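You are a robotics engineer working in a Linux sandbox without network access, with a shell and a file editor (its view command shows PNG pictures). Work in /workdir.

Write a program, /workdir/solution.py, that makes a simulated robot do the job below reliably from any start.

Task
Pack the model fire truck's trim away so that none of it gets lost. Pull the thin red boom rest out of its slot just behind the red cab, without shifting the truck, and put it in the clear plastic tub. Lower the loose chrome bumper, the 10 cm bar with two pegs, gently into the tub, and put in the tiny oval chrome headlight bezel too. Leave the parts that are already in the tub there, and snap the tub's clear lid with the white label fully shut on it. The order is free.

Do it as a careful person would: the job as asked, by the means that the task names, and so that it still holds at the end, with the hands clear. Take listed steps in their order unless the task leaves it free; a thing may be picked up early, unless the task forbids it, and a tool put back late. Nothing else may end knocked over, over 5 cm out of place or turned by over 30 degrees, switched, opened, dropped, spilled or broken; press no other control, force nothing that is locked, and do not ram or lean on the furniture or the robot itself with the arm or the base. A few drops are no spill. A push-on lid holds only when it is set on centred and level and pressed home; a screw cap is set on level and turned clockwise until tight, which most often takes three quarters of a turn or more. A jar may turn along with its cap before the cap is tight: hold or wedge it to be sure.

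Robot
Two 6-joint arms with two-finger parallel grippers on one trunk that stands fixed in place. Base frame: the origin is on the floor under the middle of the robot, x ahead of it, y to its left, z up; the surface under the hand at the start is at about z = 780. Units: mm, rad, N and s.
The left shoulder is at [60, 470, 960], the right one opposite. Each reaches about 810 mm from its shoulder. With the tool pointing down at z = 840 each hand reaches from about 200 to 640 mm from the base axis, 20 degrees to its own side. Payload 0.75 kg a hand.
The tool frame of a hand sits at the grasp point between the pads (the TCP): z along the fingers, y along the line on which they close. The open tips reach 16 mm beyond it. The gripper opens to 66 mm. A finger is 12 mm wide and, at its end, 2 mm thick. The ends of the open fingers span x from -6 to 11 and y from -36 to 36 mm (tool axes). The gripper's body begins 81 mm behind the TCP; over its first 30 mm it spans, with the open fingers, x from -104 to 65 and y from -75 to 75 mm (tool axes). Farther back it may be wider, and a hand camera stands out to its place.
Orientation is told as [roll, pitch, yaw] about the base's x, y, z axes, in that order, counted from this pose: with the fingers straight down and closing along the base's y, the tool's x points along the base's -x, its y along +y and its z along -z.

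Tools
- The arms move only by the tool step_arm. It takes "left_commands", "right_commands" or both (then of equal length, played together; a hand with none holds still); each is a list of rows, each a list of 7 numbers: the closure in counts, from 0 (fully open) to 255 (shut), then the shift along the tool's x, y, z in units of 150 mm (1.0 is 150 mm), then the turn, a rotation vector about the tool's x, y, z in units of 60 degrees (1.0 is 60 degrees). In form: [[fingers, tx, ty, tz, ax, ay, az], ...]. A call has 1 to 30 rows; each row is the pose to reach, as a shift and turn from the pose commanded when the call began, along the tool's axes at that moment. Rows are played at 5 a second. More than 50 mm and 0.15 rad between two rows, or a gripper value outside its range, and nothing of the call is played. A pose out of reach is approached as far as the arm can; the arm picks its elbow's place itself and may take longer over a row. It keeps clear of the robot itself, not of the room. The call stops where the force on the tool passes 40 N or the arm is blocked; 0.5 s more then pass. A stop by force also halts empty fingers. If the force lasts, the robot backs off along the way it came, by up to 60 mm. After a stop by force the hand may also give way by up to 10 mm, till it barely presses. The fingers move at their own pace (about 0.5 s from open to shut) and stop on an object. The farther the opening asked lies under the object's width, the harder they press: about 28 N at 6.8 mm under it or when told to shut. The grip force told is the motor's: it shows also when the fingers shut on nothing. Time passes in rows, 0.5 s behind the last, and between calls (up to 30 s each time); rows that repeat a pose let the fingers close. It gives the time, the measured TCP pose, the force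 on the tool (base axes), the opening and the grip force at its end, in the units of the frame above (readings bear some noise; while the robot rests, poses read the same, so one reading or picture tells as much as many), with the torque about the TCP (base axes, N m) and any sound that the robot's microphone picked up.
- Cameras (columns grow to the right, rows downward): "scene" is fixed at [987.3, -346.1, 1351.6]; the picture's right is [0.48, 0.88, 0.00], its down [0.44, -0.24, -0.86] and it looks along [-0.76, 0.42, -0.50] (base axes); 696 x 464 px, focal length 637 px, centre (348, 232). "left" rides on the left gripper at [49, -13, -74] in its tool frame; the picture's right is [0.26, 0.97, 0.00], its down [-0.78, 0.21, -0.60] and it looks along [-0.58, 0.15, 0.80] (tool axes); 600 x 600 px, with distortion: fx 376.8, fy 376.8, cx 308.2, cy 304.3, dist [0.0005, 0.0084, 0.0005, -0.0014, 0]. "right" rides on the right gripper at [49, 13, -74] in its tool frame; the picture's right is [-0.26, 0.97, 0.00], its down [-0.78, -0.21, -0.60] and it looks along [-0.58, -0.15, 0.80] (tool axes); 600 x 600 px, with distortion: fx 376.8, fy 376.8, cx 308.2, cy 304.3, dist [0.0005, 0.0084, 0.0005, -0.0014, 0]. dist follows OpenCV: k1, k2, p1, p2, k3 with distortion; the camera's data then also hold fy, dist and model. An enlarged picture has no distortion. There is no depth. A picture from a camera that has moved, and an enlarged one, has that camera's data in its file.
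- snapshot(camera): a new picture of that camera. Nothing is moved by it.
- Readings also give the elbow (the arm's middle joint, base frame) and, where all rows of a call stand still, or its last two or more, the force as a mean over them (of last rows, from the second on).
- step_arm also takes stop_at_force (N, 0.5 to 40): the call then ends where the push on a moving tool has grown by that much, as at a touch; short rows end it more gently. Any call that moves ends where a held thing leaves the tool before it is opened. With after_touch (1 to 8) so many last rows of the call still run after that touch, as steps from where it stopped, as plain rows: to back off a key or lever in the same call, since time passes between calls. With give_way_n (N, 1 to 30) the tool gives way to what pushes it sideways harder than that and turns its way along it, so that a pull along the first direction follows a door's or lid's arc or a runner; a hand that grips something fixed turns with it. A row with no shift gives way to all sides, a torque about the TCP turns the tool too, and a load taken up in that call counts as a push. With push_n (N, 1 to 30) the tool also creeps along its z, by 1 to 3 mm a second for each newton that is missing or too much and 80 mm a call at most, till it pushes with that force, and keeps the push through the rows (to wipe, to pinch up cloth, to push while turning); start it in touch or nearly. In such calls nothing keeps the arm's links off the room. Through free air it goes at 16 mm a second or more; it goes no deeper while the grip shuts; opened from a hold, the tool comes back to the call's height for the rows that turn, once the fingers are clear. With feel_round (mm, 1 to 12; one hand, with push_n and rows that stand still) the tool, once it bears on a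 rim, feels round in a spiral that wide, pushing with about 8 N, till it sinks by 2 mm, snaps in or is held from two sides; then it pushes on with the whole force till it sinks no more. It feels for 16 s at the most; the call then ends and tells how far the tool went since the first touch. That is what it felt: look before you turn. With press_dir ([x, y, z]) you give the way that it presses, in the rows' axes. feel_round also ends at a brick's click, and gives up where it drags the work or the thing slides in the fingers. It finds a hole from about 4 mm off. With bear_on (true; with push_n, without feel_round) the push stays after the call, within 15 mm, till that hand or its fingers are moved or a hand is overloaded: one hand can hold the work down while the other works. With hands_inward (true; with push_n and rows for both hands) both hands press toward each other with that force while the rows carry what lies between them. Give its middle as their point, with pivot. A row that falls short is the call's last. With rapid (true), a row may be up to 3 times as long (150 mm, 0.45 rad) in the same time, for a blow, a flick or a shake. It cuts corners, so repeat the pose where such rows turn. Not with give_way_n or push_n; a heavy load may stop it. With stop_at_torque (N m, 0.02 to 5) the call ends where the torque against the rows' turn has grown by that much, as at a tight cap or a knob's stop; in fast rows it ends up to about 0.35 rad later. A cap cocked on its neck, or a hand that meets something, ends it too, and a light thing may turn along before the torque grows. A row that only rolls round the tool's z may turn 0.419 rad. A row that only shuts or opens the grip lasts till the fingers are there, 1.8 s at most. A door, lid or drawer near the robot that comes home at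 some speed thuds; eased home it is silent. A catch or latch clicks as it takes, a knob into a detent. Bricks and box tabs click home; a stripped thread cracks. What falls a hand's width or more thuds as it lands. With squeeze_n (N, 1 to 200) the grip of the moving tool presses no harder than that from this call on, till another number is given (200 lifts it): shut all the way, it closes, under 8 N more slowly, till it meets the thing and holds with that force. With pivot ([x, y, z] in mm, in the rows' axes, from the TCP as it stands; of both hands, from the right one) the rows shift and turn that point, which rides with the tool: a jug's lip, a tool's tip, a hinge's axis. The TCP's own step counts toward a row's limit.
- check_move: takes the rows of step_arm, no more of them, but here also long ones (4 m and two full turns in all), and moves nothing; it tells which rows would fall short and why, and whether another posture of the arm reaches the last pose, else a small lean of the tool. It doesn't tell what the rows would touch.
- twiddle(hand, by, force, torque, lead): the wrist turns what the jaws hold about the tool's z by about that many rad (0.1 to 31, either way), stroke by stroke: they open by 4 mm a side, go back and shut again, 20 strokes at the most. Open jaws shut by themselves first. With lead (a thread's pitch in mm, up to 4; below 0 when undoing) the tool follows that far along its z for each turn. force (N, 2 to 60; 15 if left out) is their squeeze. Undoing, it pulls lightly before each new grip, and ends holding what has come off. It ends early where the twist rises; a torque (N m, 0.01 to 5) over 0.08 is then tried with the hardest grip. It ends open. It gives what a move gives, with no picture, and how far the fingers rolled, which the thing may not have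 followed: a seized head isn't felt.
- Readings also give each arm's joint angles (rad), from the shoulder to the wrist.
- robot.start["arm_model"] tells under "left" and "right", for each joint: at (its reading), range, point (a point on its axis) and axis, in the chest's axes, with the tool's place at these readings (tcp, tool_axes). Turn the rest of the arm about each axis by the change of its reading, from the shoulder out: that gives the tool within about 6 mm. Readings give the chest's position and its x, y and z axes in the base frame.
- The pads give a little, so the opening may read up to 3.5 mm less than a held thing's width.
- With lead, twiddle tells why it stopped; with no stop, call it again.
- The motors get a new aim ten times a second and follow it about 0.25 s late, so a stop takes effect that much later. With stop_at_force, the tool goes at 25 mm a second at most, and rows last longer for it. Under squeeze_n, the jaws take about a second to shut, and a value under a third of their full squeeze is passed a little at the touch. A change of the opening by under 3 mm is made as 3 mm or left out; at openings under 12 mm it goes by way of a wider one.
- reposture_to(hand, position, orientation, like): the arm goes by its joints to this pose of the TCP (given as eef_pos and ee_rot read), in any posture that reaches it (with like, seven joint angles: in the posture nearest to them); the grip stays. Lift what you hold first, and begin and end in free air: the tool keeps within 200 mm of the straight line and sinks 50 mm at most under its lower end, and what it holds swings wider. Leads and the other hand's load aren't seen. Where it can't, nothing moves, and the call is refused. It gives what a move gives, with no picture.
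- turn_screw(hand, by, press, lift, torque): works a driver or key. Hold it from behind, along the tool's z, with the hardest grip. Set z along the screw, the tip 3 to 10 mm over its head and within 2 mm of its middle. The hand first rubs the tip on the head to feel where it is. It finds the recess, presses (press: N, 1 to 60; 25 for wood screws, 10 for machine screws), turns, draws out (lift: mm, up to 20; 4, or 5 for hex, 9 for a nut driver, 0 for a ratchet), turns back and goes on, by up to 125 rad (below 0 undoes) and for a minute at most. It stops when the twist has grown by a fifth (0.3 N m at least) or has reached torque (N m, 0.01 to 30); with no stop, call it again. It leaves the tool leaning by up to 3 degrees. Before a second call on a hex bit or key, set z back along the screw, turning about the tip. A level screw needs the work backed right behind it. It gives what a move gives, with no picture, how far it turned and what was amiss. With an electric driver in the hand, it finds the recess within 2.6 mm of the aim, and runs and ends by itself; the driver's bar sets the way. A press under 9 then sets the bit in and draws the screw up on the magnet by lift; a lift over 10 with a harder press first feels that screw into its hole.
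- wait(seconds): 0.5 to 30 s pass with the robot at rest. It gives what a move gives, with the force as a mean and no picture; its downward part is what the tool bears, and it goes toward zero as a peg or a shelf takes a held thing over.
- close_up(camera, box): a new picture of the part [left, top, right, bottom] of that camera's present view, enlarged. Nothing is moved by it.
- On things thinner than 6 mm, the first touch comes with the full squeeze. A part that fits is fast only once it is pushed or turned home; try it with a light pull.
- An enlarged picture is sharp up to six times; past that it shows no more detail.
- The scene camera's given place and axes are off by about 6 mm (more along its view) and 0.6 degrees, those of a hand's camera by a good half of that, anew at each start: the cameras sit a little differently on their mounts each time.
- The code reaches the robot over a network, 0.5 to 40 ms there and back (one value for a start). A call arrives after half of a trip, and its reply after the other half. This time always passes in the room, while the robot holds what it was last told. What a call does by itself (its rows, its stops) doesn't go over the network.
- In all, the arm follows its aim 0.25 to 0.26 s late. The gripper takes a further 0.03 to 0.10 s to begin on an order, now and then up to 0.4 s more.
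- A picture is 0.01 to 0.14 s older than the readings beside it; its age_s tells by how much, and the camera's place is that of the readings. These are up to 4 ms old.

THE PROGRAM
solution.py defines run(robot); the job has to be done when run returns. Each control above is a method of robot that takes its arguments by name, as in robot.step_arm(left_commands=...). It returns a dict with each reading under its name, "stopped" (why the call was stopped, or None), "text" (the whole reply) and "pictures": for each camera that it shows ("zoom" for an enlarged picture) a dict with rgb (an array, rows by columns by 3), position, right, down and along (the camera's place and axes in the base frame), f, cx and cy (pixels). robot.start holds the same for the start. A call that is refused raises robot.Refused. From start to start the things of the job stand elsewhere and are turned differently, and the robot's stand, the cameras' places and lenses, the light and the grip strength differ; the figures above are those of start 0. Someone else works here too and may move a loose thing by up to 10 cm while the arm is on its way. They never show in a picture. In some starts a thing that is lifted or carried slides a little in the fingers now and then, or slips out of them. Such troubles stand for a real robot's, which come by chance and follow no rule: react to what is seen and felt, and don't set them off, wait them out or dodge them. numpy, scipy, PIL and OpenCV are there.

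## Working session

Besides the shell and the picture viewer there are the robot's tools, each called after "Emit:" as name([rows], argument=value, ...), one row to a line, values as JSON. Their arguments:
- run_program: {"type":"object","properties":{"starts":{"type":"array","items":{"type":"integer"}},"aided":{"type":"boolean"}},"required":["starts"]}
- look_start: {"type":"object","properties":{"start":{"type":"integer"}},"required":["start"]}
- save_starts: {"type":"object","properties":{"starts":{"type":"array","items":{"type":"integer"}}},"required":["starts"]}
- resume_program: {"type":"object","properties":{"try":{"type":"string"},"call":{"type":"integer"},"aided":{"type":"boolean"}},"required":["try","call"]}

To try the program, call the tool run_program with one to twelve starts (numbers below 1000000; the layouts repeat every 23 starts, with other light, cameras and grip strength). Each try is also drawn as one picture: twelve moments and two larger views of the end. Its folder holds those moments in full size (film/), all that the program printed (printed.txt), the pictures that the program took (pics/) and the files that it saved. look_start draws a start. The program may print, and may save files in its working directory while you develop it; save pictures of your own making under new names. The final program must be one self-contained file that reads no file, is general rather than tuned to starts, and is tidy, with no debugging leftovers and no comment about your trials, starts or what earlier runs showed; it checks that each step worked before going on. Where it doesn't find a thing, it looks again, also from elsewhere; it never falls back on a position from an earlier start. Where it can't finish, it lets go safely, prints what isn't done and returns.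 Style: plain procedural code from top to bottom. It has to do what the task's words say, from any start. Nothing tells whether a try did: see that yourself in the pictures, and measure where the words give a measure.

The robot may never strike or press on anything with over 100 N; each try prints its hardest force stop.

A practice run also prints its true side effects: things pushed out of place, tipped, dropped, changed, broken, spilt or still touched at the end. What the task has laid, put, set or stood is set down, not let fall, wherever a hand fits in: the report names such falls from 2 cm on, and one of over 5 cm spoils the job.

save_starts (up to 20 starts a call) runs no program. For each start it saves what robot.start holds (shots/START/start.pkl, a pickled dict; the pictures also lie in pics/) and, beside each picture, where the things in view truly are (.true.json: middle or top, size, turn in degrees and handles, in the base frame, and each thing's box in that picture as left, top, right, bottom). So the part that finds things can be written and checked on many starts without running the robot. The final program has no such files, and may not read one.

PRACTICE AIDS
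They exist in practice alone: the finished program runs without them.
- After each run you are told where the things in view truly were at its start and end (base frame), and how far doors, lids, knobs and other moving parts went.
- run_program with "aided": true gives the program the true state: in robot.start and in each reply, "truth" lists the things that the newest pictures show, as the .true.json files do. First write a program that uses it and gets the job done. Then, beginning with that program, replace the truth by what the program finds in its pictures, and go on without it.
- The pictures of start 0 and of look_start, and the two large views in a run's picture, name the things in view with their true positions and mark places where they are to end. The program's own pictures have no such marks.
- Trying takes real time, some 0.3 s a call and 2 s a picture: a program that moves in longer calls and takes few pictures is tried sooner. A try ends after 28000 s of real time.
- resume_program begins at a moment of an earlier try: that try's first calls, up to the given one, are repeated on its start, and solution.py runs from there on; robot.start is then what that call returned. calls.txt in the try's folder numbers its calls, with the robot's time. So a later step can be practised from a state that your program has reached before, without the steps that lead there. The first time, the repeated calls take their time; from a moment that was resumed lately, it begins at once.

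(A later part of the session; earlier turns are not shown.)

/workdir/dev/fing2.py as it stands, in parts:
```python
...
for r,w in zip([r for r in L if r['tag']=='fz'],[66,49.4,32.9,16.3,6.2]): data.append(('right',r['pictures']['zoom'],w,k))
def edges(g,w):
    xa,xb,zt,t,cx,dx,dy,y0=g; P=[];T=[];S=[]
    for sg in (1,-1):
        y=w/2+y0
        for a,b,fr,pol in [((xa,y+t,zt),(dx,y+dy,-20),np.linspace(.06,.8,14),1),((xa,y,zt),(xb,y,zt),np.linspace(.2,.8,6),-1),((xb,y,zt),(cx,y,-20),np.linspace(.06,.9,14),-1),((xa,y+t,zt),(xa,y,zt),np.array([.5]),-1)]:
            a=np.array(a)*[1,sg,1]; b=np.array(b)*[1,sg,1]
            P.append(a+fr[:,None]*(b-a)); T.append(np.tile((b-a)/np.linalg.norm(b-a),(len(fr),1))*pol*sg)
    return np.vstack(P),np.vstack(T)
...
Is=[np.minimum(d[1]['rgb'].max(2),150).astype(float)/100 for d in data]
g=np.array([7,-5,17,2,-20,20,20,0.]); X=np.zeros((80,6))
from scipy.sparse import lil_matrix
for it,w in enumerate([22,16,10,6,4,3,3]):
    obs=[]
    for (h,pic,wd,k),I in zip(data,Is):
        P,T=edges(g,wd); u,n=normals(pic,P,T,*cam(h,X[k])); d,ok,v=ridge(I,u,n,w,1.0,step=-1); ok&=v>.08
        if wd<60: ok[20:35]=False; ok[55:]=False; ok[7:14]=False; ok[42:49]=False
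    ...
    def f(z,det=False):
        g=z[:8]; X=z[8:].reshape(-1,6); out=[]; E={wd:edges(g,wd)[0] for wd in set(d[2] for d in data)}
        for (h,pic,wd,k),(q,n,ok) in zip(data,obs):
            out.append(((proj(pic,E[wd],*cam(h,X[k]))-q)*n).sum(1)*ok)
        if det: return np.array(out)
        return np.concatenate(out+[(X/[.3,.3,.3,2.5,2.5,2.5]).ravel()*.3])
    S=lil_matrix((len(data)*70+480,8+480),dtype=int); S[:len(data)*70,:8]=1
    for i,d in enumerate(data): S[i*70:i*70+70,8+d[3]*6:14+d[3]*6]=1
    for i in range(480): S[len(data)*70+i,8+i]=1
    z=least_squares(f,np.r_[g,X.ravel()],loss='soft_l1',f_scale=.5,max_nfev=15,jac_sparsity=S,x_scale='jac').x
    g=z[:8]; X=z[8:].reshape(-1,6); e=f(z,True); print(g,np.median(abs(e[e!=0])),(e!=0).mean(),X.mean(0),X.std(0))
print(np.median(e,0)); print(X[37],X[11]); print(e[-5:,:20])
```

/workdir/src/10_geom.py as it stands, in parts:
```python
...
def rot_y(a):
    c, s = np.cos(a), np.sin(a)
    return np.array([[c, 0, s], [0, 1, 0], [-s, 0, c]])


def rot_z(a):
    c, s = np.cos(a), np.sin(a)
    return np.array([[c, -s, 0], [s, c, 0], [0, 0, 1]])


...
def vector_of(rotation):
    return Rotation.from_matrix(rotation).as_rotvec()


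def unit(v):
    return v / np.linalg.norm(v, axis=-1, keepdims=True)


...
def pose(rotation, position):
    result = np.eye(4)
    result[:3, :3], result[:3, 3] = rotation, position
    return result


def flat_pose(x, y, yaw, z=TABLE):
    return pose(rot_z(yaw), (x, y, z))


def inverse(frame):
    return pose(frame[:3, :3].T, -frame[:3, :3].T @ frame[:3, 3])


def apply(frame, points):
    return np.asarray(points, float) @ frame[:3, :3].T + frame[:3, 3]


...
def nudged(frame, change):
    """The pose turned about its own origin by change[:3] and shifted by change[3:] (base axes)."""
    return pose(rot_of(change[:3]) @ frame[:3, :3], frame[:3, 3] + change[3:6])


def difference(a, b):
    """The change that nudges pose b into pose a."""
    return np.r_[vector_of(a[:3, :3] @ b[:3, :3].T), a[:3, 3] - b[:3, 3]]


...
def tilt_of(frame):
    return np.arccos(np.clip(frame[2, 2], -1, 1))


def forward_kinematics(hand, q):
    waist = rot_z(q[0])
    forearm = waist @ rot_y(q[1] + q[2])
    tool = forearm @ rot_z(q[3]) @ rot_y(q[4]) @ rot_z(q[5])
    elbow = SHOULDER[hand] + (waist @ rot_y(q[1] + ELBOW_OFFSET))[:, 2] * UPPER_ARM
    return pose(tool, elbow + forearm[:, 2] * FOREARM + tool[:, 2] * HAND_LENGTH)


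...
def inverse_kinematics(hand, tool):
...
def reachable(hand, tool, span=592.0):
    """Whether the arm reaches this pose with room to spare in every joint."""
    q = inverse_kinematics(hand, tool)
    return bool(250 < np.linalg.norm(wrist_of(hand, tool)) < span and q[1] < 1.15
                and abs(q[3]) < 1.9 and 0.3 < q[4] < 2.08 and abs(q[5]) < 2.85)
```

```bash
cd /workdir/dev; sed -i 's/step=-1); ok/step=1); ok/' fing2.py; python3 fing2.py
```

```text
[ 48.6309  12.9505 -74.5198  -0.2559   0.9667  -0.0005  -0.7758  -0.2055  -0.5966  -0.5769  -0.1521   0.8026] [0.5694 0.5814 0.2398 0.0007 0.0002 0.0009 0.0005 0.0009 0.0008 0.0007 0.0007 0.0006]
[  7.04  -2.38  17.01   1.55 -13.15  18.91  11.68   0.32] 3.568579776180794 0.7917647058823529 [-0.03  0.1  -0.01  0.39 -0.09  0.74] [0.4  0.48 0.23 1.98 0.53 1.25]
[  7.34  -1.86  17.61   2.43 -11.02  18.34   9.95   0.45] 1.1896310166516653 0.9028571428571428 [-0.05  0.06 -0.06  0.34 -0.06  0.4 ] [0.55 0.77 0.39 2.04 0.74 2.64]
[ 7.48 -2.33 18.55  1.65 -9.6  17.9   9.84  0.53] 0.2978697045540595 0.9080672268907563 [-0.06  0.05 -0.08  0.29 -0.09  0.42] [0.77 0.65 0.46 1.93 1.34 3.08]
[ 7.47 -2.61 20.19  1.53 -9.34 18.04 10.6   0.37] 0.08277737775158373 0.9226890756302522 [-0.04  0.03 -0.03  0.13  0.07  2.39] [1.72 0.44 0.59 2.11 3.78 3.19]
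[ 7.48 -2.58 17.8   1.52 -8.86 17.41 10.18  0.3 ] 0.08182536602837971 0.9394957983193277 [-0.06 -0.   -0.03  0.12  0.08  0.24] [1.75 0.43 0.61 2.16 3.91 3.19]
[ 7.43 -2.64 17.62  1.51 -8.9  17.32 10.14  0.32] 0.08157211566777908 0.9465546218487395 [-0.06 -0.01 -0.03  0.1   0.08  0.04] [1.74 0.43 0.6  2.17 3.88 3.21]
[ 7.42 -2.65 17.66  1.51 -8.92 17.31 10.15  0.32] 0.08123220602408607 0.9463865546218487 [-0.06 -0.01 -0.03  0.08  0.08  0.07] [1.73 0.43 0.6  2.17 3.87 3.21]
[ 0.   -0.   -0.01 -0.01 -0.02 -0.02 -0.02  0.   -0.01 -0.    0.    0.03  0.02  0.    0.06  0.03  0.01 -0.   -0.03 -0.06 -0.03 -0.   -0.01  0.   -0.    0.    0.    0.    0.    0.03  0.03  0.02  0.
  0.    0.    0.01  0.   -0.01  0.    0.01  0.01  0.01  0.02  0.01  0.    0.    0.    0.   -0.    0.03  0.    0.   -0.01 -0.04 -0.05  0.01  0.    0.    0.    0.   -0.02 -0.05 -0.   -0.04  0.    0.
  0.    0.01  0.05  0.01]
[-2.1   0.3  -0.97  0.88 -2.61 -3.78] [-2.36 -0.49 -0.74 -3.04 -1.61  5.87]
[[-0.08  0.01  0.08  0.16  0.19  0.25 -0.42  0.04  0.01  0.16  0.    0.    0.    0.    0.24  0.21 -0.23 -0.17 -0.2  -0.19]
 [ 1.06  0.96  0.91  0.84  0.8   0.74  0.7  -0.   -0.   -0.   -0.   -0.   -0.   -0.   -0.   -0.   -0.   -0.   -0.   -0.  ]
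 [ 0.46  0.34 -0.04 -0.31 -0.47 -0.8  -1.12 -0.   -0.   -0.   -0.   -0.   -0.   -0.   -0.   -0.   -0.   -0.   -0.   -0.  ]
 [ 1.67  1.24  0.82  0.33 -0.12 -0.66 -1.22 -0.   -0.   -0.   -0.   -0.   -0.   -0.   -0.   -0.   -0.    0.    0.    0.  ]
 [ 1.94  1.32  0.74  0.09 -0.67 -1.33 -2.12 -0.   -0.   -0.   -0.   -0.   -0.    0.   -0.   -0.   -0.   -0.    0.    0.  ]]
```

```bash
cd /workdir/dev; python3 - <<'E'
s=open('fing2.py').read()
s=s.replace("def edges(g,w):\n    xa,xb,zt,t,cx,dx,dy,y0=g; P=[];T=[];S=[]\n    for sg in (1,-1):\n","def edges(g,w,h):\n    P=[];T=[];S=[]\n    for side in (1,-1):\n        sg=side*(1 if h=='right' else -1); xa,xb,zt,t,cx,dx,dy,y0=g[:8]\n        if side<0: cx,dx,dy=g[8:11]\n")
s=s.replace("edges(g,wd)[0] for wd in set(d[2] for d in data)","edges(g,wd,h)[0] for h,wd in set((d[0],d[2]) for d in data)").replace("E={wd:","E={(h,wd):").replace("E[wd]","E[h,wd]").replace("P,T=edges(g,wd)","P,T=edges(g,wd,h)")
s=s.replace("g=np.array([7,-5,17,2,-20,20,20,0.])","g=np.array([7.4,-2.6,17.6,1.5,-9,17.3,10,0.,-9,17.3,10])").replace("z[:8]","z[:11]").replace("z[8:]","z[11:]").replace("8+480","11+480").replace(",:8]=1",",:11]=1").replace("8+d[3]*6:14+d[3]*6","11+d[3]*6:17+d[3]*6").replace("8+i]=1","11+i]=1").replace("max_nfev=15","max_nfev=40").replace("[22,16,10,6,4,3,3]","[22,12,6,4,3]")
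s+="\nprint(X[0::2].mean(0),X[1::2].mean(0)); print(np.median(e[:80],0)[[0,13,14,19,20,33,34,35,48,49,54,55,68,69]])\n"
s=s.replace("print(np.median(e,0)); ","")
open('fing2.py','w').write(s)
E
python3 fing2.py
```

```text
[ 48.6309  12.9505 -74.5198  -0.2559   0.9667  -0.0005  -0.7758  -0.2055  -0.5966  -0.5769  -0.1521   0.8026] [0.5694 0.5814 0.2398 0.0007 0.0002 0.0009 0.0005 0.0009 0.0008 0.0007 0.0007 0.0006]
[ 7.45 -2.27 16.92  2.19 -5.48 17.42 11.05  0.12 -9.98 17.18  9.57] 0.18400523626678456 0.9060504201680672 [-0.01 -0.03 -0.05 -0.12  0.01  0.48] [0.5  0.5  0.37 2.08 1.28 3.06]
[ 7.97 -1.95 16.15  1.6  -5.65 16.27 14.03 -0.01 -9.28 16.47 12.74] 0.08691989194698868 0.9507563025210084 [-0.07  0.01 -0.04 -0.08  0.07  0.19] [0.47 0.33 0.26 2.39 1.66 3.31]
[ 7.96 -1.98 16.3   1.58 -5.84 16.45 13.57  0.02 -9.28 16.62 12.31] 0.09073670097170389 0.9566386554621849 [-0.08  0.01 -0.05 -0.06  0.05  0.23] [0.52 0.35 0.27 2.37 1.62 3.33]
[ 7.98 -1.95 16.19  1.58 -5.78 16.43 13.62  0.02 -9.24 16.61 12.29] 0.09003526560962725 0.9561344537815126 [-0.08  0.01 -0.04 -0.04  0.05  0.15] [0.51 0.34 0.27 2.37 1.61 3.33]
[ 7.98 -1.95 16.19  1.58 -5.78 16.44 13.6   0.02 -9.24 16.62 12.27] 0.08971755739179242 0.9563025210084034 [-0.08  0.01 -0.04 -0.04  0.05  0.14] [0.51 0.34 0.27 2.37 1.61 3.33]
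[-0.89  0.4  -0.45  0.73 -0.04 -4.01] [-0.99 -0.34 -0.18 -3.27  0.99  5.68]
[[-0.14 -0.    0.14  0.22  0.28 -0.13  0.1   0.12  0.31  0.    0.    0.    0.    0.    0.64  0.52  0.01 -0.01 -0.12 -0.18]
 [ 0.6   0.58  0.65  0.65  0.73  0.77  0.22  0.    0.    0.    0.    0.    0.    0.   -1.93 -1.93 -1.95 -1.99 -2.03 -1.99]
 [-0.47 -0.41 -0.64 -0.69 -0.72 -0.92 -0.96 -0.   -0.   -0.   -0.   -0.   -0.   -0.   -0.   -0.   -0.   -0.   -0.   -0.  ]
 [ 0.35  0.19 -0.02 -0.18 -0.42 -0.71 -0.86 -0.   -0.   -0.   -0.   -0.   -0.   -0.   -0.   -0.   -0.   -0.   -0.   -0.  ]
 [ 0.38  0.04 -0.2  -0.57 -0.93 -1.28 -1.62 -0.   -0.   -0.   -0.   -0.   -0.   -0.   -0.   -0.   -0.   -0.   -0.   -0.  ]]
[ 0.25  0.16 -0.1   0.4   0.81  0.26] [-0.41 -0.14  0.02 -0.48 -0.71  0.03]
[-0.03  0.02  0.15 -0.05 -0.12  0.05 -0.11  0.04 -0.05 -0.01 -0.05  0.09  0.03 -0.01]
```

```bash
cd /workdir/src; cat > 20_view.py <<'E'


# ---------------------------------------------------------------- pictures

def nominal_mount(hand):
    """The hand camera's pose in the tool frame, as drawn."""
    side = 1 if hand == "right" else -1
    axes = np.array([[-0.2559 * side, 0.9667, 0.0], [-0.7758, -0.2055 * side, -0.5966],
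                     [-0.5769, -0.1521 * side, 0.8026]])
    return pose(Rotation.from_matrix(axes.T).as_matrix(), (48.6, 12.95 * side, -74.5))


def view_of(arm, picture):
    """A picture with its lens, the joint readings behind it and the fingers' opening."""
    axes = Rotation.from_matrix(np.array([picture["right"], picture["down"], picture["along"]]).T)
    told = pose(axes.as_matrix(), picture["position"])
    q = inverse_kinematics(arm.hand, told @ inverse(nominal_mount(arm.hand)))
    dist = picture.get("dist")
    return SimpleNamespace(rgb=np.ascontiguousarray(picture["rgb"]), arm=arm, q=q, opening=arm.opening,
                           focal=np.array([picture["f"], picture.get("fy") or picture["f"]]),
                           centre=np.array([picture["cx"], picture["cy"]]),
                           dist=np.zeros(5) if dist is None else np.asarray(dist, float),
                           camera=true_tool(arm, q) @ arm.mount, shade=None)


def to_pixels(view, points):
    """Pixels of points given in the camera's own frame."""
    depth = np.maximum(points[..., 2], 1.0)
    x, y = np.clip(points[..., 0] / depth, -1.5, 1.5), np.clip(points[..., 1] / depth, -1.5, 1.5)
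    k1, k2, p1, p2, k3 = view.dist
    r2 = x * x + y * y
    gain = 1 + r2 * (k1 + r2 * (k2 + r2 * k3))
    bent = np.stack([x * gain + 2 * p1 * x * y + p2 * (r2 + 2 * x * x),
                     y * gain + p1 * (r2 + 2 * y * y) + 2 * p2 * x * y], -1)
    return bent * view.focal + view.centre


def project(view, points):
    return to_pixels(view, apply(inverse(view.camera), points))


def sample(image, pixels):
    """The image's values at these pixels (an array of rows by columns by 2); NaN outside it."""
    return cv2.remap(image, pixels.astype(np.float32), None, cv2.INTER_LINEAR,
                     borderMode=cv2.BORDER_CONSTANT, borderValue=(np.nan,) * 4)


def clear_of_fingers(view):
    """The picture as floats, with NaN where the hand's own fingers are."""
    if view.shade is None:
        hidden = np.zeros(view.rgb.shape[:2], np.uint8)
        for side in (1, -1):
            for piece in (FINGER_HULL[:8], FINGER_HULL[4:]):
                corners = (piece + (0, view.opening / 2, 0)) * (1, side, 1)
                pixels = to_pixels(view, apply(inverse(view.arm.mount), corners))
                cv2.fillConvexPoly(hidden, cv2.convexHull(pixels.astype(np.int32)), 1)
        hidden = cv2.dilate(hidden, np.ones((7, 7), np.uint8)) > 0
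        view.shade = np.where(hidden[..., None], np.nan, view.rgb).astype(np.float32)
    return view.shade


def plan_grid(frame, half, step):
    """A grid of points in a frame's x-y plane: columns run along its x, rows along its y."""
    x, y = np.meshgrid(np.arange(-half[0], half[0] + step / 2, step), np.arange(-half[1], half[1] + step / 2, step))
    return apply(frame, np.stack([x, y, np.zeros_like(x)], -1))


def plan_picture(view, grid):
    """What the picture shows at the grid's points, smoothed so that a coarse grid misses no line."""
    step = np.linalg.norm(grid[0, 1] - grid[0, 0])
    nearest = np.linalg.norm(grid[::8, ::8] - view.camera[:3, 3], axis=-1).min()
    blur = 0.4 * step * view.focal[0] / nearest
    image = clear_of_fingers(view)
    return sample(cv2.GaussianBlur(image, (0, 0), blur) if blur > 0.6 else image, project(view, grid))


def across_line(view, frame, points, tangents):
    """Pixels of a line's points (given in frame) and the unit normals to the line's picture."""
    to_camera = inverse(view.camera) @ frame
    pixels = to_pixels(view, apply(to_camera, points))
    along = unit(to_pixels(view, apply(to_camera, points + 0.1 * tangents)) - pixels + 1e-12)
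    return pixels, along[:, ::-1] * (1, -1)


def find_across(image, pixels, normals, reach, order, width=1.0):
    """Seeks a rising edge (order 1) or a bright line (order 2) along each normal.

    Gives the pixels found and their strengths, 0 where there is none within reach."""
    margin = int(8 * width + 4)
    offsets = np.arange(-round(2 * reach) - margin, round(2 * reach) + margin + 1) / 2
    lines = pixels[:, None] + offsets[:, None] * normals[:, None]
    along = (normals[:, ::-1] * (1, -1))[:, None]
    profile = np.mean([sample(image, lines + k * along) for k in (-2, -1, 0, 1, 2)], 0)
    seen = np.isfinite(profile[:, margin // 2:-(margin // 2)]).all(1)
    profile = np.nan_to_num(profile - np.nan_to_num(profile[:, [len(offsets) // 2]]))
    response = ndimage.gaussian_filter1d(profile, 2 * width, axis=1, order=order)[:, margin:-margin]
    response *= (2 * width) ** order * (1 if order == 1 else -1)
    best = response.argmax(1)
    inner = np.clip(best, 1, response.shape[1] - 2)
    before, peak, after = (response[np.arange(len(best)), inner + k] for k in (-1, 0, 1))
    fine = np.clip(0.5 * (before - after) / np.minimum(before - 2 * peak + after, -1e-9), -1, 1)
    found = pixels + (offsets[margin + inner] + fine / 2)[:, None] * normals
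    return found, np.where(seen & (best == inner), np.maximum(peak, 0), 0.0), seen


def settle_pose(frame, misfit, prior, scale, rounds=4):
    """Robust Gauss-Newton fit of a pose; gives the pose and the misfit's information matrix."""
    steps = np.diag([1e-4] * 3 + [1e-2] * 3)
    for _ in range(rounds):
        errors, pulls = misfit(frame), prior(frame)
        trials = [nudged(frame, step) for step in steps]
        slopes = np.stack([misfit(t) - errors for t in trials], 1) / steps.diagonal()
        springs = np.stack([prior(t) - pulls for t in trials], 1) / steps.diagonal()
        weights = 1 / (scale ** 2 + errors ** 2) / 4
        information = slopes.T @ (slopes * weights[:, None])
        frame = nudged(frame, -np.linalg.solve(information + springs.T @ springs,
                                               slopes.T @ (weights * errors) + springs.T @ pulls))
    return frame, information
E
cat > 30_rim.py <<'E'


# ---------------------------------------------------------------- the clear tub and its lid
# Both show as pale lines on the wood: rounded rectangles of (half length, half width,
# corner radius, height). Their frames lie in their undersides, with x along the length.

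TUB_RIM, TUB_FLOOR = (91.0, 63.1, 49.2, 49.2), (81.9, 54.0, 40.2, 1.0)
LID_PANEL, LID_CREST, LID_SKIRT = (85.1, 57.2, 43.4, 1.0), (88.1, 60.2, 46.5, 7.0), (93.6, 65.6, 51.6, 2.4)


def outline(shape, count=160):
    """Evenly spread points on a rounded rectangle, anticlockwise, and their tangents."""
    length, width, radius, height = shape
    turn = (np.arange(4)[:, None] + np.linspace(0, 1, 40)).ravel() * np.pi / 2
    corners = np.repeat([(1, 1), (-1, 1), (-1, -1), (1, -1)], 40, 0) * (length - radius, width - radius)
    ring = corners + radius * np.c_[np.cos(turn), np.sin(turn)]
    ring, turn = np.vstack([ring, ring[:1]]), np.r_[turn, 2 * np.pi]
    run = np.r_[0, np.cumsum(np.linalg.norm(np.diff(ring, axis=0), axis=1))]
    at = np.arange(count) * run[-1] / count
    turn = np.interp(at, run, turn)
    return (np.c_[np.interp(at, run, ring[:, 0]), np.interp(at, run, ring[:, 1]), np.full(count, height)],
            np.c_[-np.sin(turn), np.cos(turn), np.zeros(count)])


def depth_inside(shape, points):
    """How far points (in the shape's frame) lie inside a rounded rectangle; below 0 outside."""
    beyond = np.abs(points[..., :2]) - (shape[0] - shape[2], shape[1] - shape[2])
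    return shape[2] - np.linalg.norm(np.maximum(beyond, 0), axis=-1) - np.minimum(beyond.max(-1), 0)


def paleness(image):
    return np.log(image[..., 2] + 20)


def ring_candidates(view, shape, centre, half, count=3):
    """Flat poses at which a ring of this shape best follows the picture's pale lines."""
    grid = plan_grid(flat_pose(*centre[:2], 0, TABLE + shape[3]), half, 1.0)
    pale = paleness(plan_picture(view, grid))
    xx, yy, xy = (ndimage.gaussian_filter(pale, 1.3, order=o, truncate=3.5) for o in ((0, 2), (2, 0), (1, 1)))
    lines = np.nan_to_num((xx - yy) + 2j * xy) * (np.nan_to_num(xx + yy) < 0)
    lines /= np.hypot(np.abs(lines), 0.02)
    lines = (cv2.GaussianBlur(lines.real, (0, 0), 2.2) + 1j * cv2.GaussianBlur(lines.imag, (0, 0), 2.2))[::2, ::2]
    size = [fft.next_fast_len(n + 52) for n in lines.shape]
    spectrum = fft.fft2(lines.astype(np.complex64), size)
    points, tangents = outline(shape, 240)
    best, best_yaw = np.full(lines.shape, -np.inf), np.zeros(lines.shape)
    for yaw in np.arange(0, 180, 7.5) * DEG:
        heading = np.exp(2j * (np.arctan2(tangents[:, 1], tangents[:, 0]) + yaw))
        for scale in (0.95, 1.0, 1.05):
            cells = np.round(points @ rot_z(yaw).T * scale / 2).astype(int)
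            stencil = np.zeros(size, np.complex64)
            np.add.at(stencil, (cells[:, 1], cells[:, 0]), heading)
            score = fft.ifft2(spectrum * np.conj(fft.fft2(stencil))).real[:lines.shape[0], :lines.shape[1]]
            best_yaw[score > best] = yaw
            best = np.maximum(best, score)
    found = []
    for _ in range(count):
        row, column = np.unravel_index(best.argmax(), best.shape)
        found.append(flat_pose(*grid[2 * row, 2 * column, :2], best_yaw[row, column]))
        best[max(row - 5, 0):row + 6, max(column - 5, 0):column + 6] = -np.inf
    return found


def fit_rings(view, guess, stages, slack):
    """Fits a pose to the picture's lines, from wide searches to narrow ones.

    A stage is (shapes, reach in mm); slack is how far the pose may be from the guess
    (tilt, turn, sideways, height). Gives the pose, the share of each line of the last
    stage that the picture bears out, and the share of it that is in view."""
    image = clear_of_fingers(view)
    pale, grey = paleness(image), paleness(image) - np.log(image[..., 0] + 20)
    spread = np.array([slack[0], slack[0], slack[1], slack[2], slack[2], slack[3]])
    frame = guess
    for shapes, reach in stages:
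        per_mm = view.focal[0] / np.linalg.norm(frame[:3, 3] - view.camera[:3, 3])
        width, reach = max(0.9, 0.5 * per_mm), max(1.5, reach * per_mm)
        points, targets, normals, counts = [], [], [], []
        for shape in shapes:
            ring, tangents = outline(shape)
            if shape == LID_SKIRT:
                toward = apply(inverse(frame), view.camera[:3, 3]) - ring
                ring[:, 2] = np.where(np.cross(toward, tangents)[:, 2] > 0, 1.0, 6.0)
                ring += 0.4 * np.cross(tangents, UP)
            pixels, across = across_line(view, frame, ring, tangents)
            found, strength, seen = (find_across(grey, pixels, across, reach, 1, width * 1.2) if shape == LID_SKIRT
                                     else find_across(pale, pixels, across, reach, 2, width))
            good = strength > 0.012
            points.append(ring[good]), targets.append(found[good]), normals.append(across[good])
            counts.append((good.sum(), seen.sum()))
        points, targets, normals = np.vstack(points), np.vstack(targets), np.vstack(normals)
        if len(points) < 25:
            return SimpleNamespace(pose=guess, support=np.zeros(len(shapes)), in_view=0.0, information=None)

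        def misfit(trial):
            return ((project(view, apply(trial, points)) - targets) * normals).sum(1)

        frame, information = settle_pose(frame, misfit, lambda trial: difference(trial, guess) / spread,
                                         max(0.3, reach / 5))
    close = np.split(np.abs(misfit(frame)) < 0.5 * width + 0.1, np.cumsum([c[0] for c in counts])[:-1])
    return SimpleNamespace(pose=frame, information=information, in_view=np.mean([c[1] for c in counts]) / 160,
                           support=np.array([c.sum() / max(n[1], 40) for c, n in zip(close, counts)]))


LOOSE = (3 * DEG, 10 * DEG, 15.0, 12.0)


def fit_tub(view, guess, slack=LOOSE, reach=8.0):
    rim, both = [TUB_RIM], [TUB_RIM, TUB_FLOOR]
    return fit_rings(view, guess, [(rim, reach), (rim, reach / 2), (rim, 2.0), (both, 3.0), (both, 1.5), (both, 1.0)], slack)


def fit_lid(view, guess, slack=LOOSE, reach=9.0):
    edge, lines = [LID_SKIRT], [LID_PANEL, LID_CREST]
    return fit_rings(view, guess, [(edge, reach), (edge, reach / 2), (edge, 2.5), (edge + lines, 1.8), (lines, 1.3), (lines, 1.0)], slack)
E
cat > 25_hand.py <<'E'


# ---------------------------------------------------------------- where the hand truly is

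# Corners that enclose a finger, from its tip back to its root (tool frame, y from its inner face).
FINGER_HULL = np.array([(x, y, z) for z, xs, thick in ((16.4, (-2.2, 8.2), 1.8), (-30, (-12.5, 19.5), 17.5),
                                                       (-55, (-24, 29), 27)) for x in xs for y in (0, thick)], float)


def finger_edges(hand, opening):
    """Points and tangents of the fingers' outline as the hand's camera sees it (tool frame)."""
    points, tangents = [], []
    for side, far_x, top in ((1, -5.8, (16.4, 13.6)), (-1, -9.2, (16.6, 12.3))):
        side *= 1 if hand == "right" else -1
        outer, inner, far = (8.0, 1.6, 16.2), (8.0, 0, 16.2), (-2.0, 0, 16.2)
        for start, end, count in (((*top, -20), outer, 14), (inner, far, 6), (far, (far_x, 0, -20), 14)):
            start, end = ((np.array(p) + (0, opening / 2, 0)) * (1, side, 1) for p in (start, end))
            points.append(start + np.linspace(0.15, 0.85, count)[:, None] * (end - start))
            tangents.append(np.tile(-side * unit(end - start), (count, 1)))
    return np.vstack(points), np.vstack(tangents)


def calibrate_mount(view):
    """Finds how the camera sits on the hand from the open fingers' outline. Tells whether it did."""
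    arm = view.arm
    image = np.minimum(view.rgb.max(2), 150).astype(np.float32) / 100
    points, tangents = finger_edges(arm.hand, view.opening)
    drawn = nominal_mount(arm.hand)
    mount, spread = drawn, np.array([0.3 * DEG] * 3 + [3.0] * 3)
    for reach in (34, 20, 10, 5, 3):
        pixels, normals = across_line(view, view.camera @ inverse(mount), points, tangents)
        found, strength, _ = find_across(image, pixels, normals, reach, 1)
        good = strength > 0.08

        def misfit(trial):
            return ((to_pixels(view, apply(inverse(trial), points)) - found) * normals).sum(1)[good]

        mount, _ = settle_pose(mount, misfit, lambda trial: difference(trial, drawn) / spread, reach / 6)
    if np.sum(np.abs(misfit(mount)) < 1.0) < 0.75 * len(points):
        return False
    arm.mount = mount
    view.camera, view.shade = true_tool(arm, view.q) @ mount, None
    return True


def true_tool(arm, q):
    return forward_kinematics(arm.hand, q + arm.offsets)
E
cat > 40_move.py <<'E'


# ---------------------------------------------------------------- moving

# Friction makes each joint trail its aim by this much, against the way it last went.
FRICTION_LAG = np.array([3.0, 19.0, 9.0, 4.0, 6.0, 6.0]) * 1e-3
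SAG = np.array([0.0, 12.0, 0.0, 0.0, 0.0, 0.0]) * 1e-3


def new_arm(robot, hand):
    arm = SimpleNamespace(robot=robot, hand=hand, mount=nominal_mount(hand), offsets=np.zeros(6),
                          way=np.zeros(6), grip=0.0, sightings=[])
    take_readings(arm, robot.start)
    arm.aim = forward_kinematics(hand, arm.q)
    return arm


def take_readings(arm, reply):
    turn = Rotation.from_euler("xyz", reply[arm.hand + "_ee_rot"]).as_matrix()
    arm.q = inverse_kinematics(arm.hand, pose(turn @ TOOL_DOWN, reply[arm.hand + "_eef_pos"]))
    arm.opening = float(reply[arm.hand + "_grip_width"])
    arm.force = np.array(reply[arm.hand + "_wrist_force"], float)
    arm.reply = reply


def tool_now(arm):
    return true_tool(arm, arm.q)


def play(arm, aims, **options):
    """Sends the arm's aim through these poses in one call. Gives the reason for a stop, if any."""
    rows = []
    for aim in aims:
        step = inverse(arm.aim) @ aim
        rows.append([arm.grip, *(step[:3, 3] / 150).tolist(), *(vector_of(step[:3, :3]) / (60 * DEG)).tolist()])
    reply = arm.robot.step_arm(**{arm.hand + "_commands": rows}, **options)
    take_readings(arm, reply)
    arm.aim = aims[-1]
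    if reply["stopped"]:
        arm.way = np.zeros(6)
        arm.aim = forward_kinematics(arm.hand, arm.q - SAG)
    return reply["stopped"]


def joint_path(arm, goal, step):
    """Joint readings along a straight line of the TCP; the wrist rolls the way its range allows."""
    start = tool_now(arm)
    first, last = arm.q + arm.offsets, inverse_kinematics(arm.hand, goal)
    change = difference(goal, start)
    count = int(np.ceil(max(np.linalg.norm(change[3:]) / step, np.abs(last - first).max() / (step / 250), 1)))
    path = []
    for share in np.arange(1, count + 1) / count:
        pointing = unit((1 - share) * start[:3, 2] + share * goal[:3, 2])
        across = unit(np.cross((1, 0, 0) if abs(pointing[0]) < 0.8 else (0, 1, 0), pointing))
        axes = np.c_[np.cross(across, pointing), across, pointing]
        q = inverse_kinematics(arm.hand, pose(axes, start[:3, 3] + share * change[3:]))
        q[5] = first[5] + share * (last[5] - first[5])
        path.append(q - arm.offsets)
    return path


def move(arm, goal, step=35.0, rest=1, **options):
    """Moves the TCP straight to a true pose at `step` mm a row, leading each joint by its friction."""
    at, lead = arm.q.copy(), inverse_kinematics(arm.hand, arm.aim) - arm.q
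    aims = [arm.aim]
    for q in joint_path(arm, goal, step):
        going = np.abs(q - at) > 1.2e-3
        way = np.where(going, np.sign(q - at), arm.way)
        lead += (way - arm.way) * FRICTION_LAG
        at, arm.way = np.where(going, q, at), way
        last = aims[-1]
        change = difference(forward_kinematics(arm.hand, at + lead), last)
        pieces = int(max(np.linalg.norm(change[:3]) / 0.14, np.linalg.norm(change[3:]) / 47)) + 1
        aims += [nudged(last, change * k / pieces) for k in range(1, pieces + 1)]
    aims = aims[1:] + aims[-1:] * rest
    for first in range(0, len(aims), 21):
        stopped = play(arm, aims[first:first + 21], **options)
        if stopped:
            return stopped
    return None


def move_exactly(arm, goal, step=35.0, within=0.8, tries=5):
    """Moves to a pose and corrects until the fingertips read that near it."""
    for _ in range(tries):
        stopped = move(arm, goal, step)
        if stopped or np.linalg.norm(apply(tool_now(arm), (0, 0, TIP)) - apply(goal, (0, 0, TIP))) < within:
            return stopped
    return None


def set_fingers(arm, opening, rows=4, **options):
    arm.grip = float(np.clip(255 * (1 - opening / FULL_OPENING), 0, 255))
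    play(arm, [arm.aim] * rows, **options)


def snapshot(arm):
    return view_of(arm, arm.robot.snapshot(camera=arm.hand)["pictures"][arm.hand])


def tool_looking_at(arm, target, distance, yaw, slant, pixel=(0.0, -0.3)):
    """The tool pose whose camera sees the target from that far, slanted from straight down.

    The target shows at `pixel` (in focal lengths from the centre), clear of the fingers."""
    sight = arm.mount[:3, :3] @ unit(np.array([*pixel, 1.0]))
    rotation = rot_z(yaw) @ rot_y(np.arctan2(-sight[0], sight[2]) - slant) @ TOOL_DOWN
    return pose(rotation, target - rotation @ (arm.mount[:3, 3] + distance * sight))
E
cat > /workdir/dev/devlog.py <<'E'


import pickle
LOG=[]
def keep(tag,**kw): LOG.append(dict(tag=tag,**kw))
def keep_view(tag,v,**kw):
    keep(tag,view={k:x for k,x in vars(v).items() if k not in('arm','shade')},hand=v.arm.hand,mount=v.arm.mount.copy(),offsets=v.arm.offsets.copy(),qread=v.arm.q.copy(),way=v.arm.way.copy(),**kw)
def dump(): pickle.dump(LOG,open('log.pkl','wb'))
def truth_of(reply):
    return {t['name']:t for t in reply.get('truth',[])}
def truth_pose(t,z=TABLE,quarter=np.pi/2): return flat_pose(t['centre'][0],t['centre'][1],t['yaw']*DEG+quarter,z)
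E
cat > /workdir/dev/exp_cal.py <<'E'
def run(robot):
    arms={h:new_arm(robot,h) for h in SHOULDER}
    th=truth_of(robot.start); rng=np.random.default_rng(5)
    tub=truth_pose(th['parts tub']); lid=flat_pose(380,th['boom rest']['centre'][1]//50*50-200 if th['boom rest']['centre'][1]>0 else -350,0)
    keep('truth',th=th,tub=tub,lid=lid)
    park={h:pose(TOOL_DOWN,(300,s*400,1000)) for h,s in(('left',1),('right',-1))}
    for h in arms: move(arms[h],park[h])
    for h,arm in arms.items():
        n=0
        while n<16:
            name='lid' if h=='right' and n%3 else 'tub'
            tgt=(lid if name=='lid' else tub)[:3,3]+(0,0,0 if name=='lid' else 25)
            g=tool_looking_at(arm,tgt,rng.uniform(190,300),rng.uniform(-np.pi,np.pi) if n else 0,rng.uniform(0,50)*DEG)
            if not reachable(h,g) or g[2,3]<875 or tilt_of(g)<np.pi-35*DEG or g[0,3]<260: 
                continue
            n+=1
            hi=tool_now(arm)
            for k in range(4):
                q0=arm.q.copy(); w0=arm.way.copy(); move(arm,g)
                keep('move',hand=h,q0=q0,w0=w0,q=arm.q.copy(),w=arm.way.copy(),aim=inverse_kinematics(h,arm.aim),goal=inverse_kinematics(h,g),k=k,err=difference(tool_now(arm),g))
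                if k and np.linalg.norm(difference(tool_now(arm),g)[3:])<0.8: break
            keep_view(name,snapshot(arm))
        move(arm,park[h])
    dump()
E
cat > /workdir/dev/build.sh <<'E'
#!/bin/bash
# usage: build.sh [experiment.py]
cd /workdir
if [ -n "$1" ]; then cat src/[0-8]*.py dev/devlog.py dev/$1 > solution.py; else cat src/*.py > solution.py; fi
cat src/[0-8]*.py dev/devlog.py > dev/sol.py
python3 -m py_compile solution.py && wc -l solution.py
E
chmod +x /workdir/dev/build.sh; /workdir/dev/build.sh exp_cal.py
```

```text
544 solution.py
```

Emit:
run_program(starts=[5,18,4,28], aided=true)

```text
start 5: the program ran to its end; ended at 261 s after 172 calls; force stops 0; side effects: none; picture: runs/007_start5/film.png
truly, at the start (base frame, mm): boom rest middle [638.0, 54.0, 854.0], turned -89.0 degrees; parts tub middle [380.0, 30.0, 805.0], turned -90.0 degrees; chrome bumper middle [372.0, 248.0, 792.0], turned 58.0 degrees; headlight bezel middle [345.0, 115.0, 782.0], turned 84.0 degrees; roof beacon middle [397.0, 50.0, 786.0], turned -94.0 degrees; model extinguisher middle [339.0, 47.0, 785.0], turned -94.0 degrees; model extinguisher middle [337.0, 25.0, 785.0], turned -84.0 degrees; roof beacon middle [395.0, 18.0, 786.0], turned -94.0 degrees; tub lid middle [380.0, -150.0, 783.0], turned -90.0 degrees; truck cab middle [637.0, 128.0, 841.0], turned -89.0 degrees; front left wheel middle [595.0, 104.0, 804.0], turned to -0.0 degrees (shut 0.0, open 360.0); model fire truck middle [640.0, -49.0, 824.0], turned -89.0 degrees; rear left wheel middle [608.0, -175.0, 804.0], turned to -0.0 degrees (shut 0.0, open 360.0); mirror head middle [752.0, 130.0, 785.0], turned -90.0 degrees
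truly, at the end (base frame, mm): boom rest middle [638.0, 54.0, 854.0], turned -89.0 degrees; parts tub middle [380.0, 30.0, 805.0], turned -90.0 degrees; chrome bumper middle [372.0, 248.0, 792.0], turned 58.0 degrees; headlight bezel middle [345.0, 115.0, 782.0], turned 84.0 degrees; tub lid middle [380.0, -150.0, 783.0], turned -90.0 degrees; wax tin middle [555.0, -480.0, 787.0], turned -90.0 degrees; clothes peg leg middle [520.0, 590.0, 790.0], turned to -0.0 degrees (shut 0.0, open 14.0); clothes peg middle [520.0, 585.0, 784.0], turned -95.0 degrees; clothes peg leg middle [550.0, 590.0, 790.0], turned to -0.0 degrees (shut 0.0, open 14.0); clothes peg middle [550.0, 585.0, 784.0], turned -87.0 degrees; clothes peg leg middle [579.0, 590.0, 790.0], turned to -0.0 degrees (shut 0.0, open 14.0); clothes peg middle [580.0, 585.0, 784.0], turned -79.0 degrees; model extinguisher middle [339.0, 47.0, 785.0], turned -94.0 degrees; cement brush middle [545.0, -661.0, 783.0], turned -92.0 degrees; roof beacon middle [397.0, 50.0, 786.0], turned -94.0 degrees; dusting brush middle [507.0, -684.0, 785.0], turned -89.0 degrees
truly, parts that move: front left wheel turns from 0 (shut) to 360 (open) degrees: -0 at the start, -0 to -0 on the way, -0 at the end; rear left wheel turns from 0 (shut) to 360 (open) degrees: -0 at the start, -0 to -0 on the way, -0 at the end; clothes peg leg turns from 0 (shut) to 14 (open) degrees: -0 at the start, -0 to -0 on the way, -0 at the end; clothes peg leg turns from 0 (shut) to 14 (open) degrees: -0 at the start, -0 to -0 on the way, -0 at the end; clothes peg leg turns from 0 (shut) to 14 (open) degrees: -0 at the start, -0 to -0 on the way, -0 at the end; clothes peg leg turns from 0 (shut) to 14 (open) degrees: -0 at the start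, -0 to -0 on the way, -0 at the end

start 18: the program ran to its end; ended at 267 s after 177 calls; force stops 0; side effects: none; picture: runs/007_start18/film.png
truly, at the start (base frame, mm): boom rest middle [638.0, 53.0, 854.0], turned -89.0 degrees; parts tub middle [380.0, 30.0, 805.0], turned -90.0 degrees; chrome bumper middle [396.0, 166.0, 792.0], turned -134.0 degrees; headlight bezel middle [256.0, 174.0, 782.0], turned 154.0 degrees; model extinguisher middle [337.0, 25.0, 785.0], turned -84.0 degrees; tub lid middle [380.0, -150.0, 783.0], turned -90.0 degrees; model extinguisher middle [339.0, 47.0, 785.0], turned -94.0 degrees; roof beacon middle [395.0, 18.0, 786.0], turned -94.0 degrees; roof beacon middle [397.0, 50.0, 786.0], turned -94.0 degrees; magnifier head middle [652.0, 268.0, 1254.0], turned to -0.0 degrees (shut -15.0, open 60.0); rear left wheel middle [608.0, -175.0, 804.0], turned to -0.0 degrees (shut 0.0, open 360.0); model fire truck middle [640.0, -49.0, 824.0], turned -89.0 degrees
truly, at the end (base frame, mm): boom rest middle [638.0, 53.0, 854.0], turned -89.0 degrees; parts tub middle [380.0, 30.0, 805.0], turned -90.0 degrees; chrome bumper middle [396.0, 166.0, 792.0], turned -134.0 degrees; headlight bezel middle [256.0, 174.0, 782.0], turned 154.0 degrees; tub lid middle [380.0, -150.0, 783.0], turned -90.0 degrees; wax tin middle [555.0, -480.0, 787.0], turned -90.0 degrees; model extinguisher middle [339.0, 47.0, 785.0], turned -94.0 degrees; cement brush middle [545.0, -661.0, 783.0], turned -92.0 degrees; roof beacon middle [397.0, 50.0, 786.0], turned -94.0 degrees; rear left wheel middle [608.0, -175.0, 804.0], turned to -0.0 degrees (shut 0.0, open 360.0); dusting brush middle [507.0, -684.0,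 785.0], turned -89.0 degrees; model extinguisher middle [337.0, 25.0, 785.0], turned -84.0 degrees; wide paint brush middle [580.0, -662.0, 784.0], turned -86.0 degrees
truly, parts that move: magnifier head turns from -15 (shut) to 60 (open) degrees: -0 at the start, -0 to -0 on the way, -0 at the end; rear left wheel turns from 0 (shut) to 360 (open) degrees: -0 at the start, -0 to -0 on the way, -0 at the end; clothes peg leg turns from 0 (shut) to 14 (open) degrees: -0 at the start, -0 to -0 on the way, -0 at the end; clothes peg leg turns from 0 (shut) to 14 (open) degrees: -0 at the start, -0 to -0 on the way, -0 at the end; front left wheel turns from 0 (shut) to 360 (open) degrees: -0 at the start, -0 to -0 on the way, -0 at the end; clothes peg leg turns from 0 (shut) to 14 (open) degrees: -0 at the start, -0 to -0 on the way, -0 at the end; clothes peg leg turns from 0 (shut) to 14 (open) degrees: -0 at the start, -0 to -0 on the way, -0 at the end

start 4: the program ran to its end; ended at 229 s after 172 calls; force stops 0; side effects: none; picture: runs/007_start4/film.png
truly, at the start (base frame, mm): boom rest middle [638.0, 103.0, 854.0], turned -89.0 degrees; parts tub middle [380.0, 80.0, 805.0], turned -90.0 degrees; chrome bumper middle [388.0, 217.0, 792.0], turned 62.0 degrees; headlight bezel middle [264.0, 225.0, 782.0], turned -83.0 degrees; model extinguisher middle [339.0, 97.0, 785.0], turned -94.0 degrees; roof beacon middle [397.0, 100.0, 786.0], turned -94.0 degrees; model extinguisher middle [337.0, 75.0, 785.0], turned -84.0 degrees; roof beacon middle [395.0, 68.0, 786.0], turned -94.0 degrees; tub lid middle [380.0, -100.0, 783.0], turned -90.0 degrees; front left wheel middle [595.0, 154.0, 804.0], turned to -0.0 degrees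 (shut 0.0, open 360.0); truck cab middle [637.0, 178.0, 841.0], turned -89.0 degrees; model fire truck middle [640.0, 1.0, 824.0], turned -89.0 degrees; rear left wheel middle [608.0, -125.0, 804.0], turned to -0.0 degrees (shut 0.0, open 360.0)
truly, at the end (base frame, mm): boom rest middle [638.0, 103.0, 854.0], turned -89.0 degrees; parts tub middle [380.0, 80.0, 805.0], turned -90.0 degrees; chrome bumper middle [388.0, 217.0, 792.0], turned 62.0 degrees; headlight bezel middle [264.0, 225.0, 782.0], turned -83.0 degrees; wax tin middle [555.0, -430.0, 787.0], turned -90.0 degrees; model extinguisher middle [339.0, 97.0, 785.0], turned -94.0 degrees; roof beacon middle [397.0, 100.0, 786.0], turned -94.0 degrees; tub lid middle [380.0, -100.0, 783.0], turned -90.0 degrees; cement brush middle [545.0, -611.0, 783.0], turned -92.0 degrees; clothes peg leg middle [521.0, 640.0, 790.0], turned to -0.0 degrees (shut 0.0, open 14.0); dusting brush middle [507.0, -634.0, 785.0], turned -89.0 degrees; model extinguisher middle [337.0, 75.0, 785.0], turned -84.0 degrees; clothes peg middle [520.0, 635.0, 784.0], turned -95.0 degrees; clothes peg leg middle [550.0, 640.0, 790.0], turned to -0.0 degrees (shut 0.0, open 14.0); roof beacon middle [395.0, 68.0, 786.0], turned -94.0 degrees; clothes peg middle [550.0, 635.0, 784.0], turned -87.0 degrees
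truly, parts that move: front left wheel turns from 0 (shut) to 360 (open) degrees: -0 at the start, -0 to -0 on the way, -0 at the end; rear left wheel turns from 0 (shut) to 360 (open) degrees: -0 at the start, -0 to -0 on the way, -0 at the end; clothes peg leg turns from 0 (shut) to 14 (open) degrees: -0 at the start, -0 to -0 on the way, -0 at the end; clothes peg leg turns from 0 (shut) to 14 (open) degrees: -0 at the start, -0 to -0 on the way, -0 at the end; clothes peg leg turns from 0 (shut) to 14 (open) degrees: -0 at the start, -0 to -0 on the way, -0 at the end

start 28: the program ran to its end; ended at 264 s after 174 calls; force stops 0; side effects: none; picture: runs/007_start28/film.png
truly, at the start (base frame, mm): boom rest middle [638.0, 53.0, 854.0], turned -89.0 degrees; parts tub middle [380.0, 30.0, 805.0], turned -90.0 degrees; chrome bumper middle [372.0, 248.0, 792.0], turned 58.0 degrees; headlight bezel middle [345.0, 115.0, 782.0], turned 84.0 degrees; model extinguisher middle [337.0, 25.0, 785.0], turned -84.0 degrees; model extinguisher middle [339.0, 47.0, 785.0], turned -94.0 degrees; roof beacon middle [395.0, 18.0, 786.0], turned -94.0 degrees; tub lid middle [380.0, -150.0, 783.0], turned -90.0 degrees; roof beacon middle [397.0, 50.0, 786.0], turned -94.0 degrees; magnifier head middle [652.0, 268.0, 1254.0], turned to -0.0 degrees (shut -15.0, open 60.0); model fire truck middle [640.0, -49.0, 824.0], turned -89.0 degrees; rear left wheel middle [608.0, -175.0, 804.0], turned to -0.0 degrees (shut 0.0, open 360.0); front left wheel middle [595.0, 104.0, 804.0], turned to -0.0 degrees (shut 0.0, open 360.0); truck cab middle [637.0, 128.0, 841.0], turned -89.0 degrees
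truly, at the end (base frame, mm): boom rest middle [638.0, 53.0, 854.0], turned -89.0 degrees; parts tub middle [380.0, 30.0, 805.0], turned -90.0 degrees; chrome bumper middle [372.0, 248.0, 792.0], turned 58.0 degrees; headlight bezel middle [345.0, 115.0, 782.0], turned 84.0 degrees; wax tin middle [555.0, -480.0, 787.0], turned -90.0 degrees; tub lid middle [380.0, -150.0, 783.0], turned -90.0 degrees; model extinguisher middle [339.0, 47.0, 785.0], turned -94.0 degrees; cement brush middle [545.0, -661.0, 783.0], turned -92.0 degrees; roof beacon middle [397.0, 50.0, 786.0], turned -94.0 degrees; dusting brush middle [507.0, -684.0, 785.0], turned -89.0 degrees; rear left wheel middle [608.0, -175.0, 804.0], turned to -0.0 degrees (shut 0.0, open 360.0); model extinguisher middle [337.0, 25.0, 785.0], turned -84.0 degrees; wide paint brush middle [580.0, -662.0, 784.0], turned -86.0 degrees
truly, parts that move: magnifier head turns from -15 (shut) to 60 (open) degrees: -0 at the start, -0 to -0 on the way, -0 at the end; rear left wheel turns from 0 (shut) to 360 (open) degrees: -0 at the start, -0 to -0 on the way, -0 at the end; front left wheel turns from 0 (shut) to 360 (open) degrees: -0 at the start, -0 to -0 on the way, -0 at the end; clothes peg leg turns from 0 (shut) to 14 (open) degrees: -0 at the start, -0 to -0 on the way, -0 at the end; clothes peg leg turns from 0 (shut) to 14 (open) degrees: -0 at the start, -0 to -0 on the way, -0 at the end; clothes peg leg turns from 0 (shut) to 14 (open) degrees: -0 at the start, -0 to -0 on the way, -0 at the end; clothes peg leg turns from 0 (shut) to 14 (open) degrees: -0 at the start, -0 to -0 on the way, -0 at the end
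```

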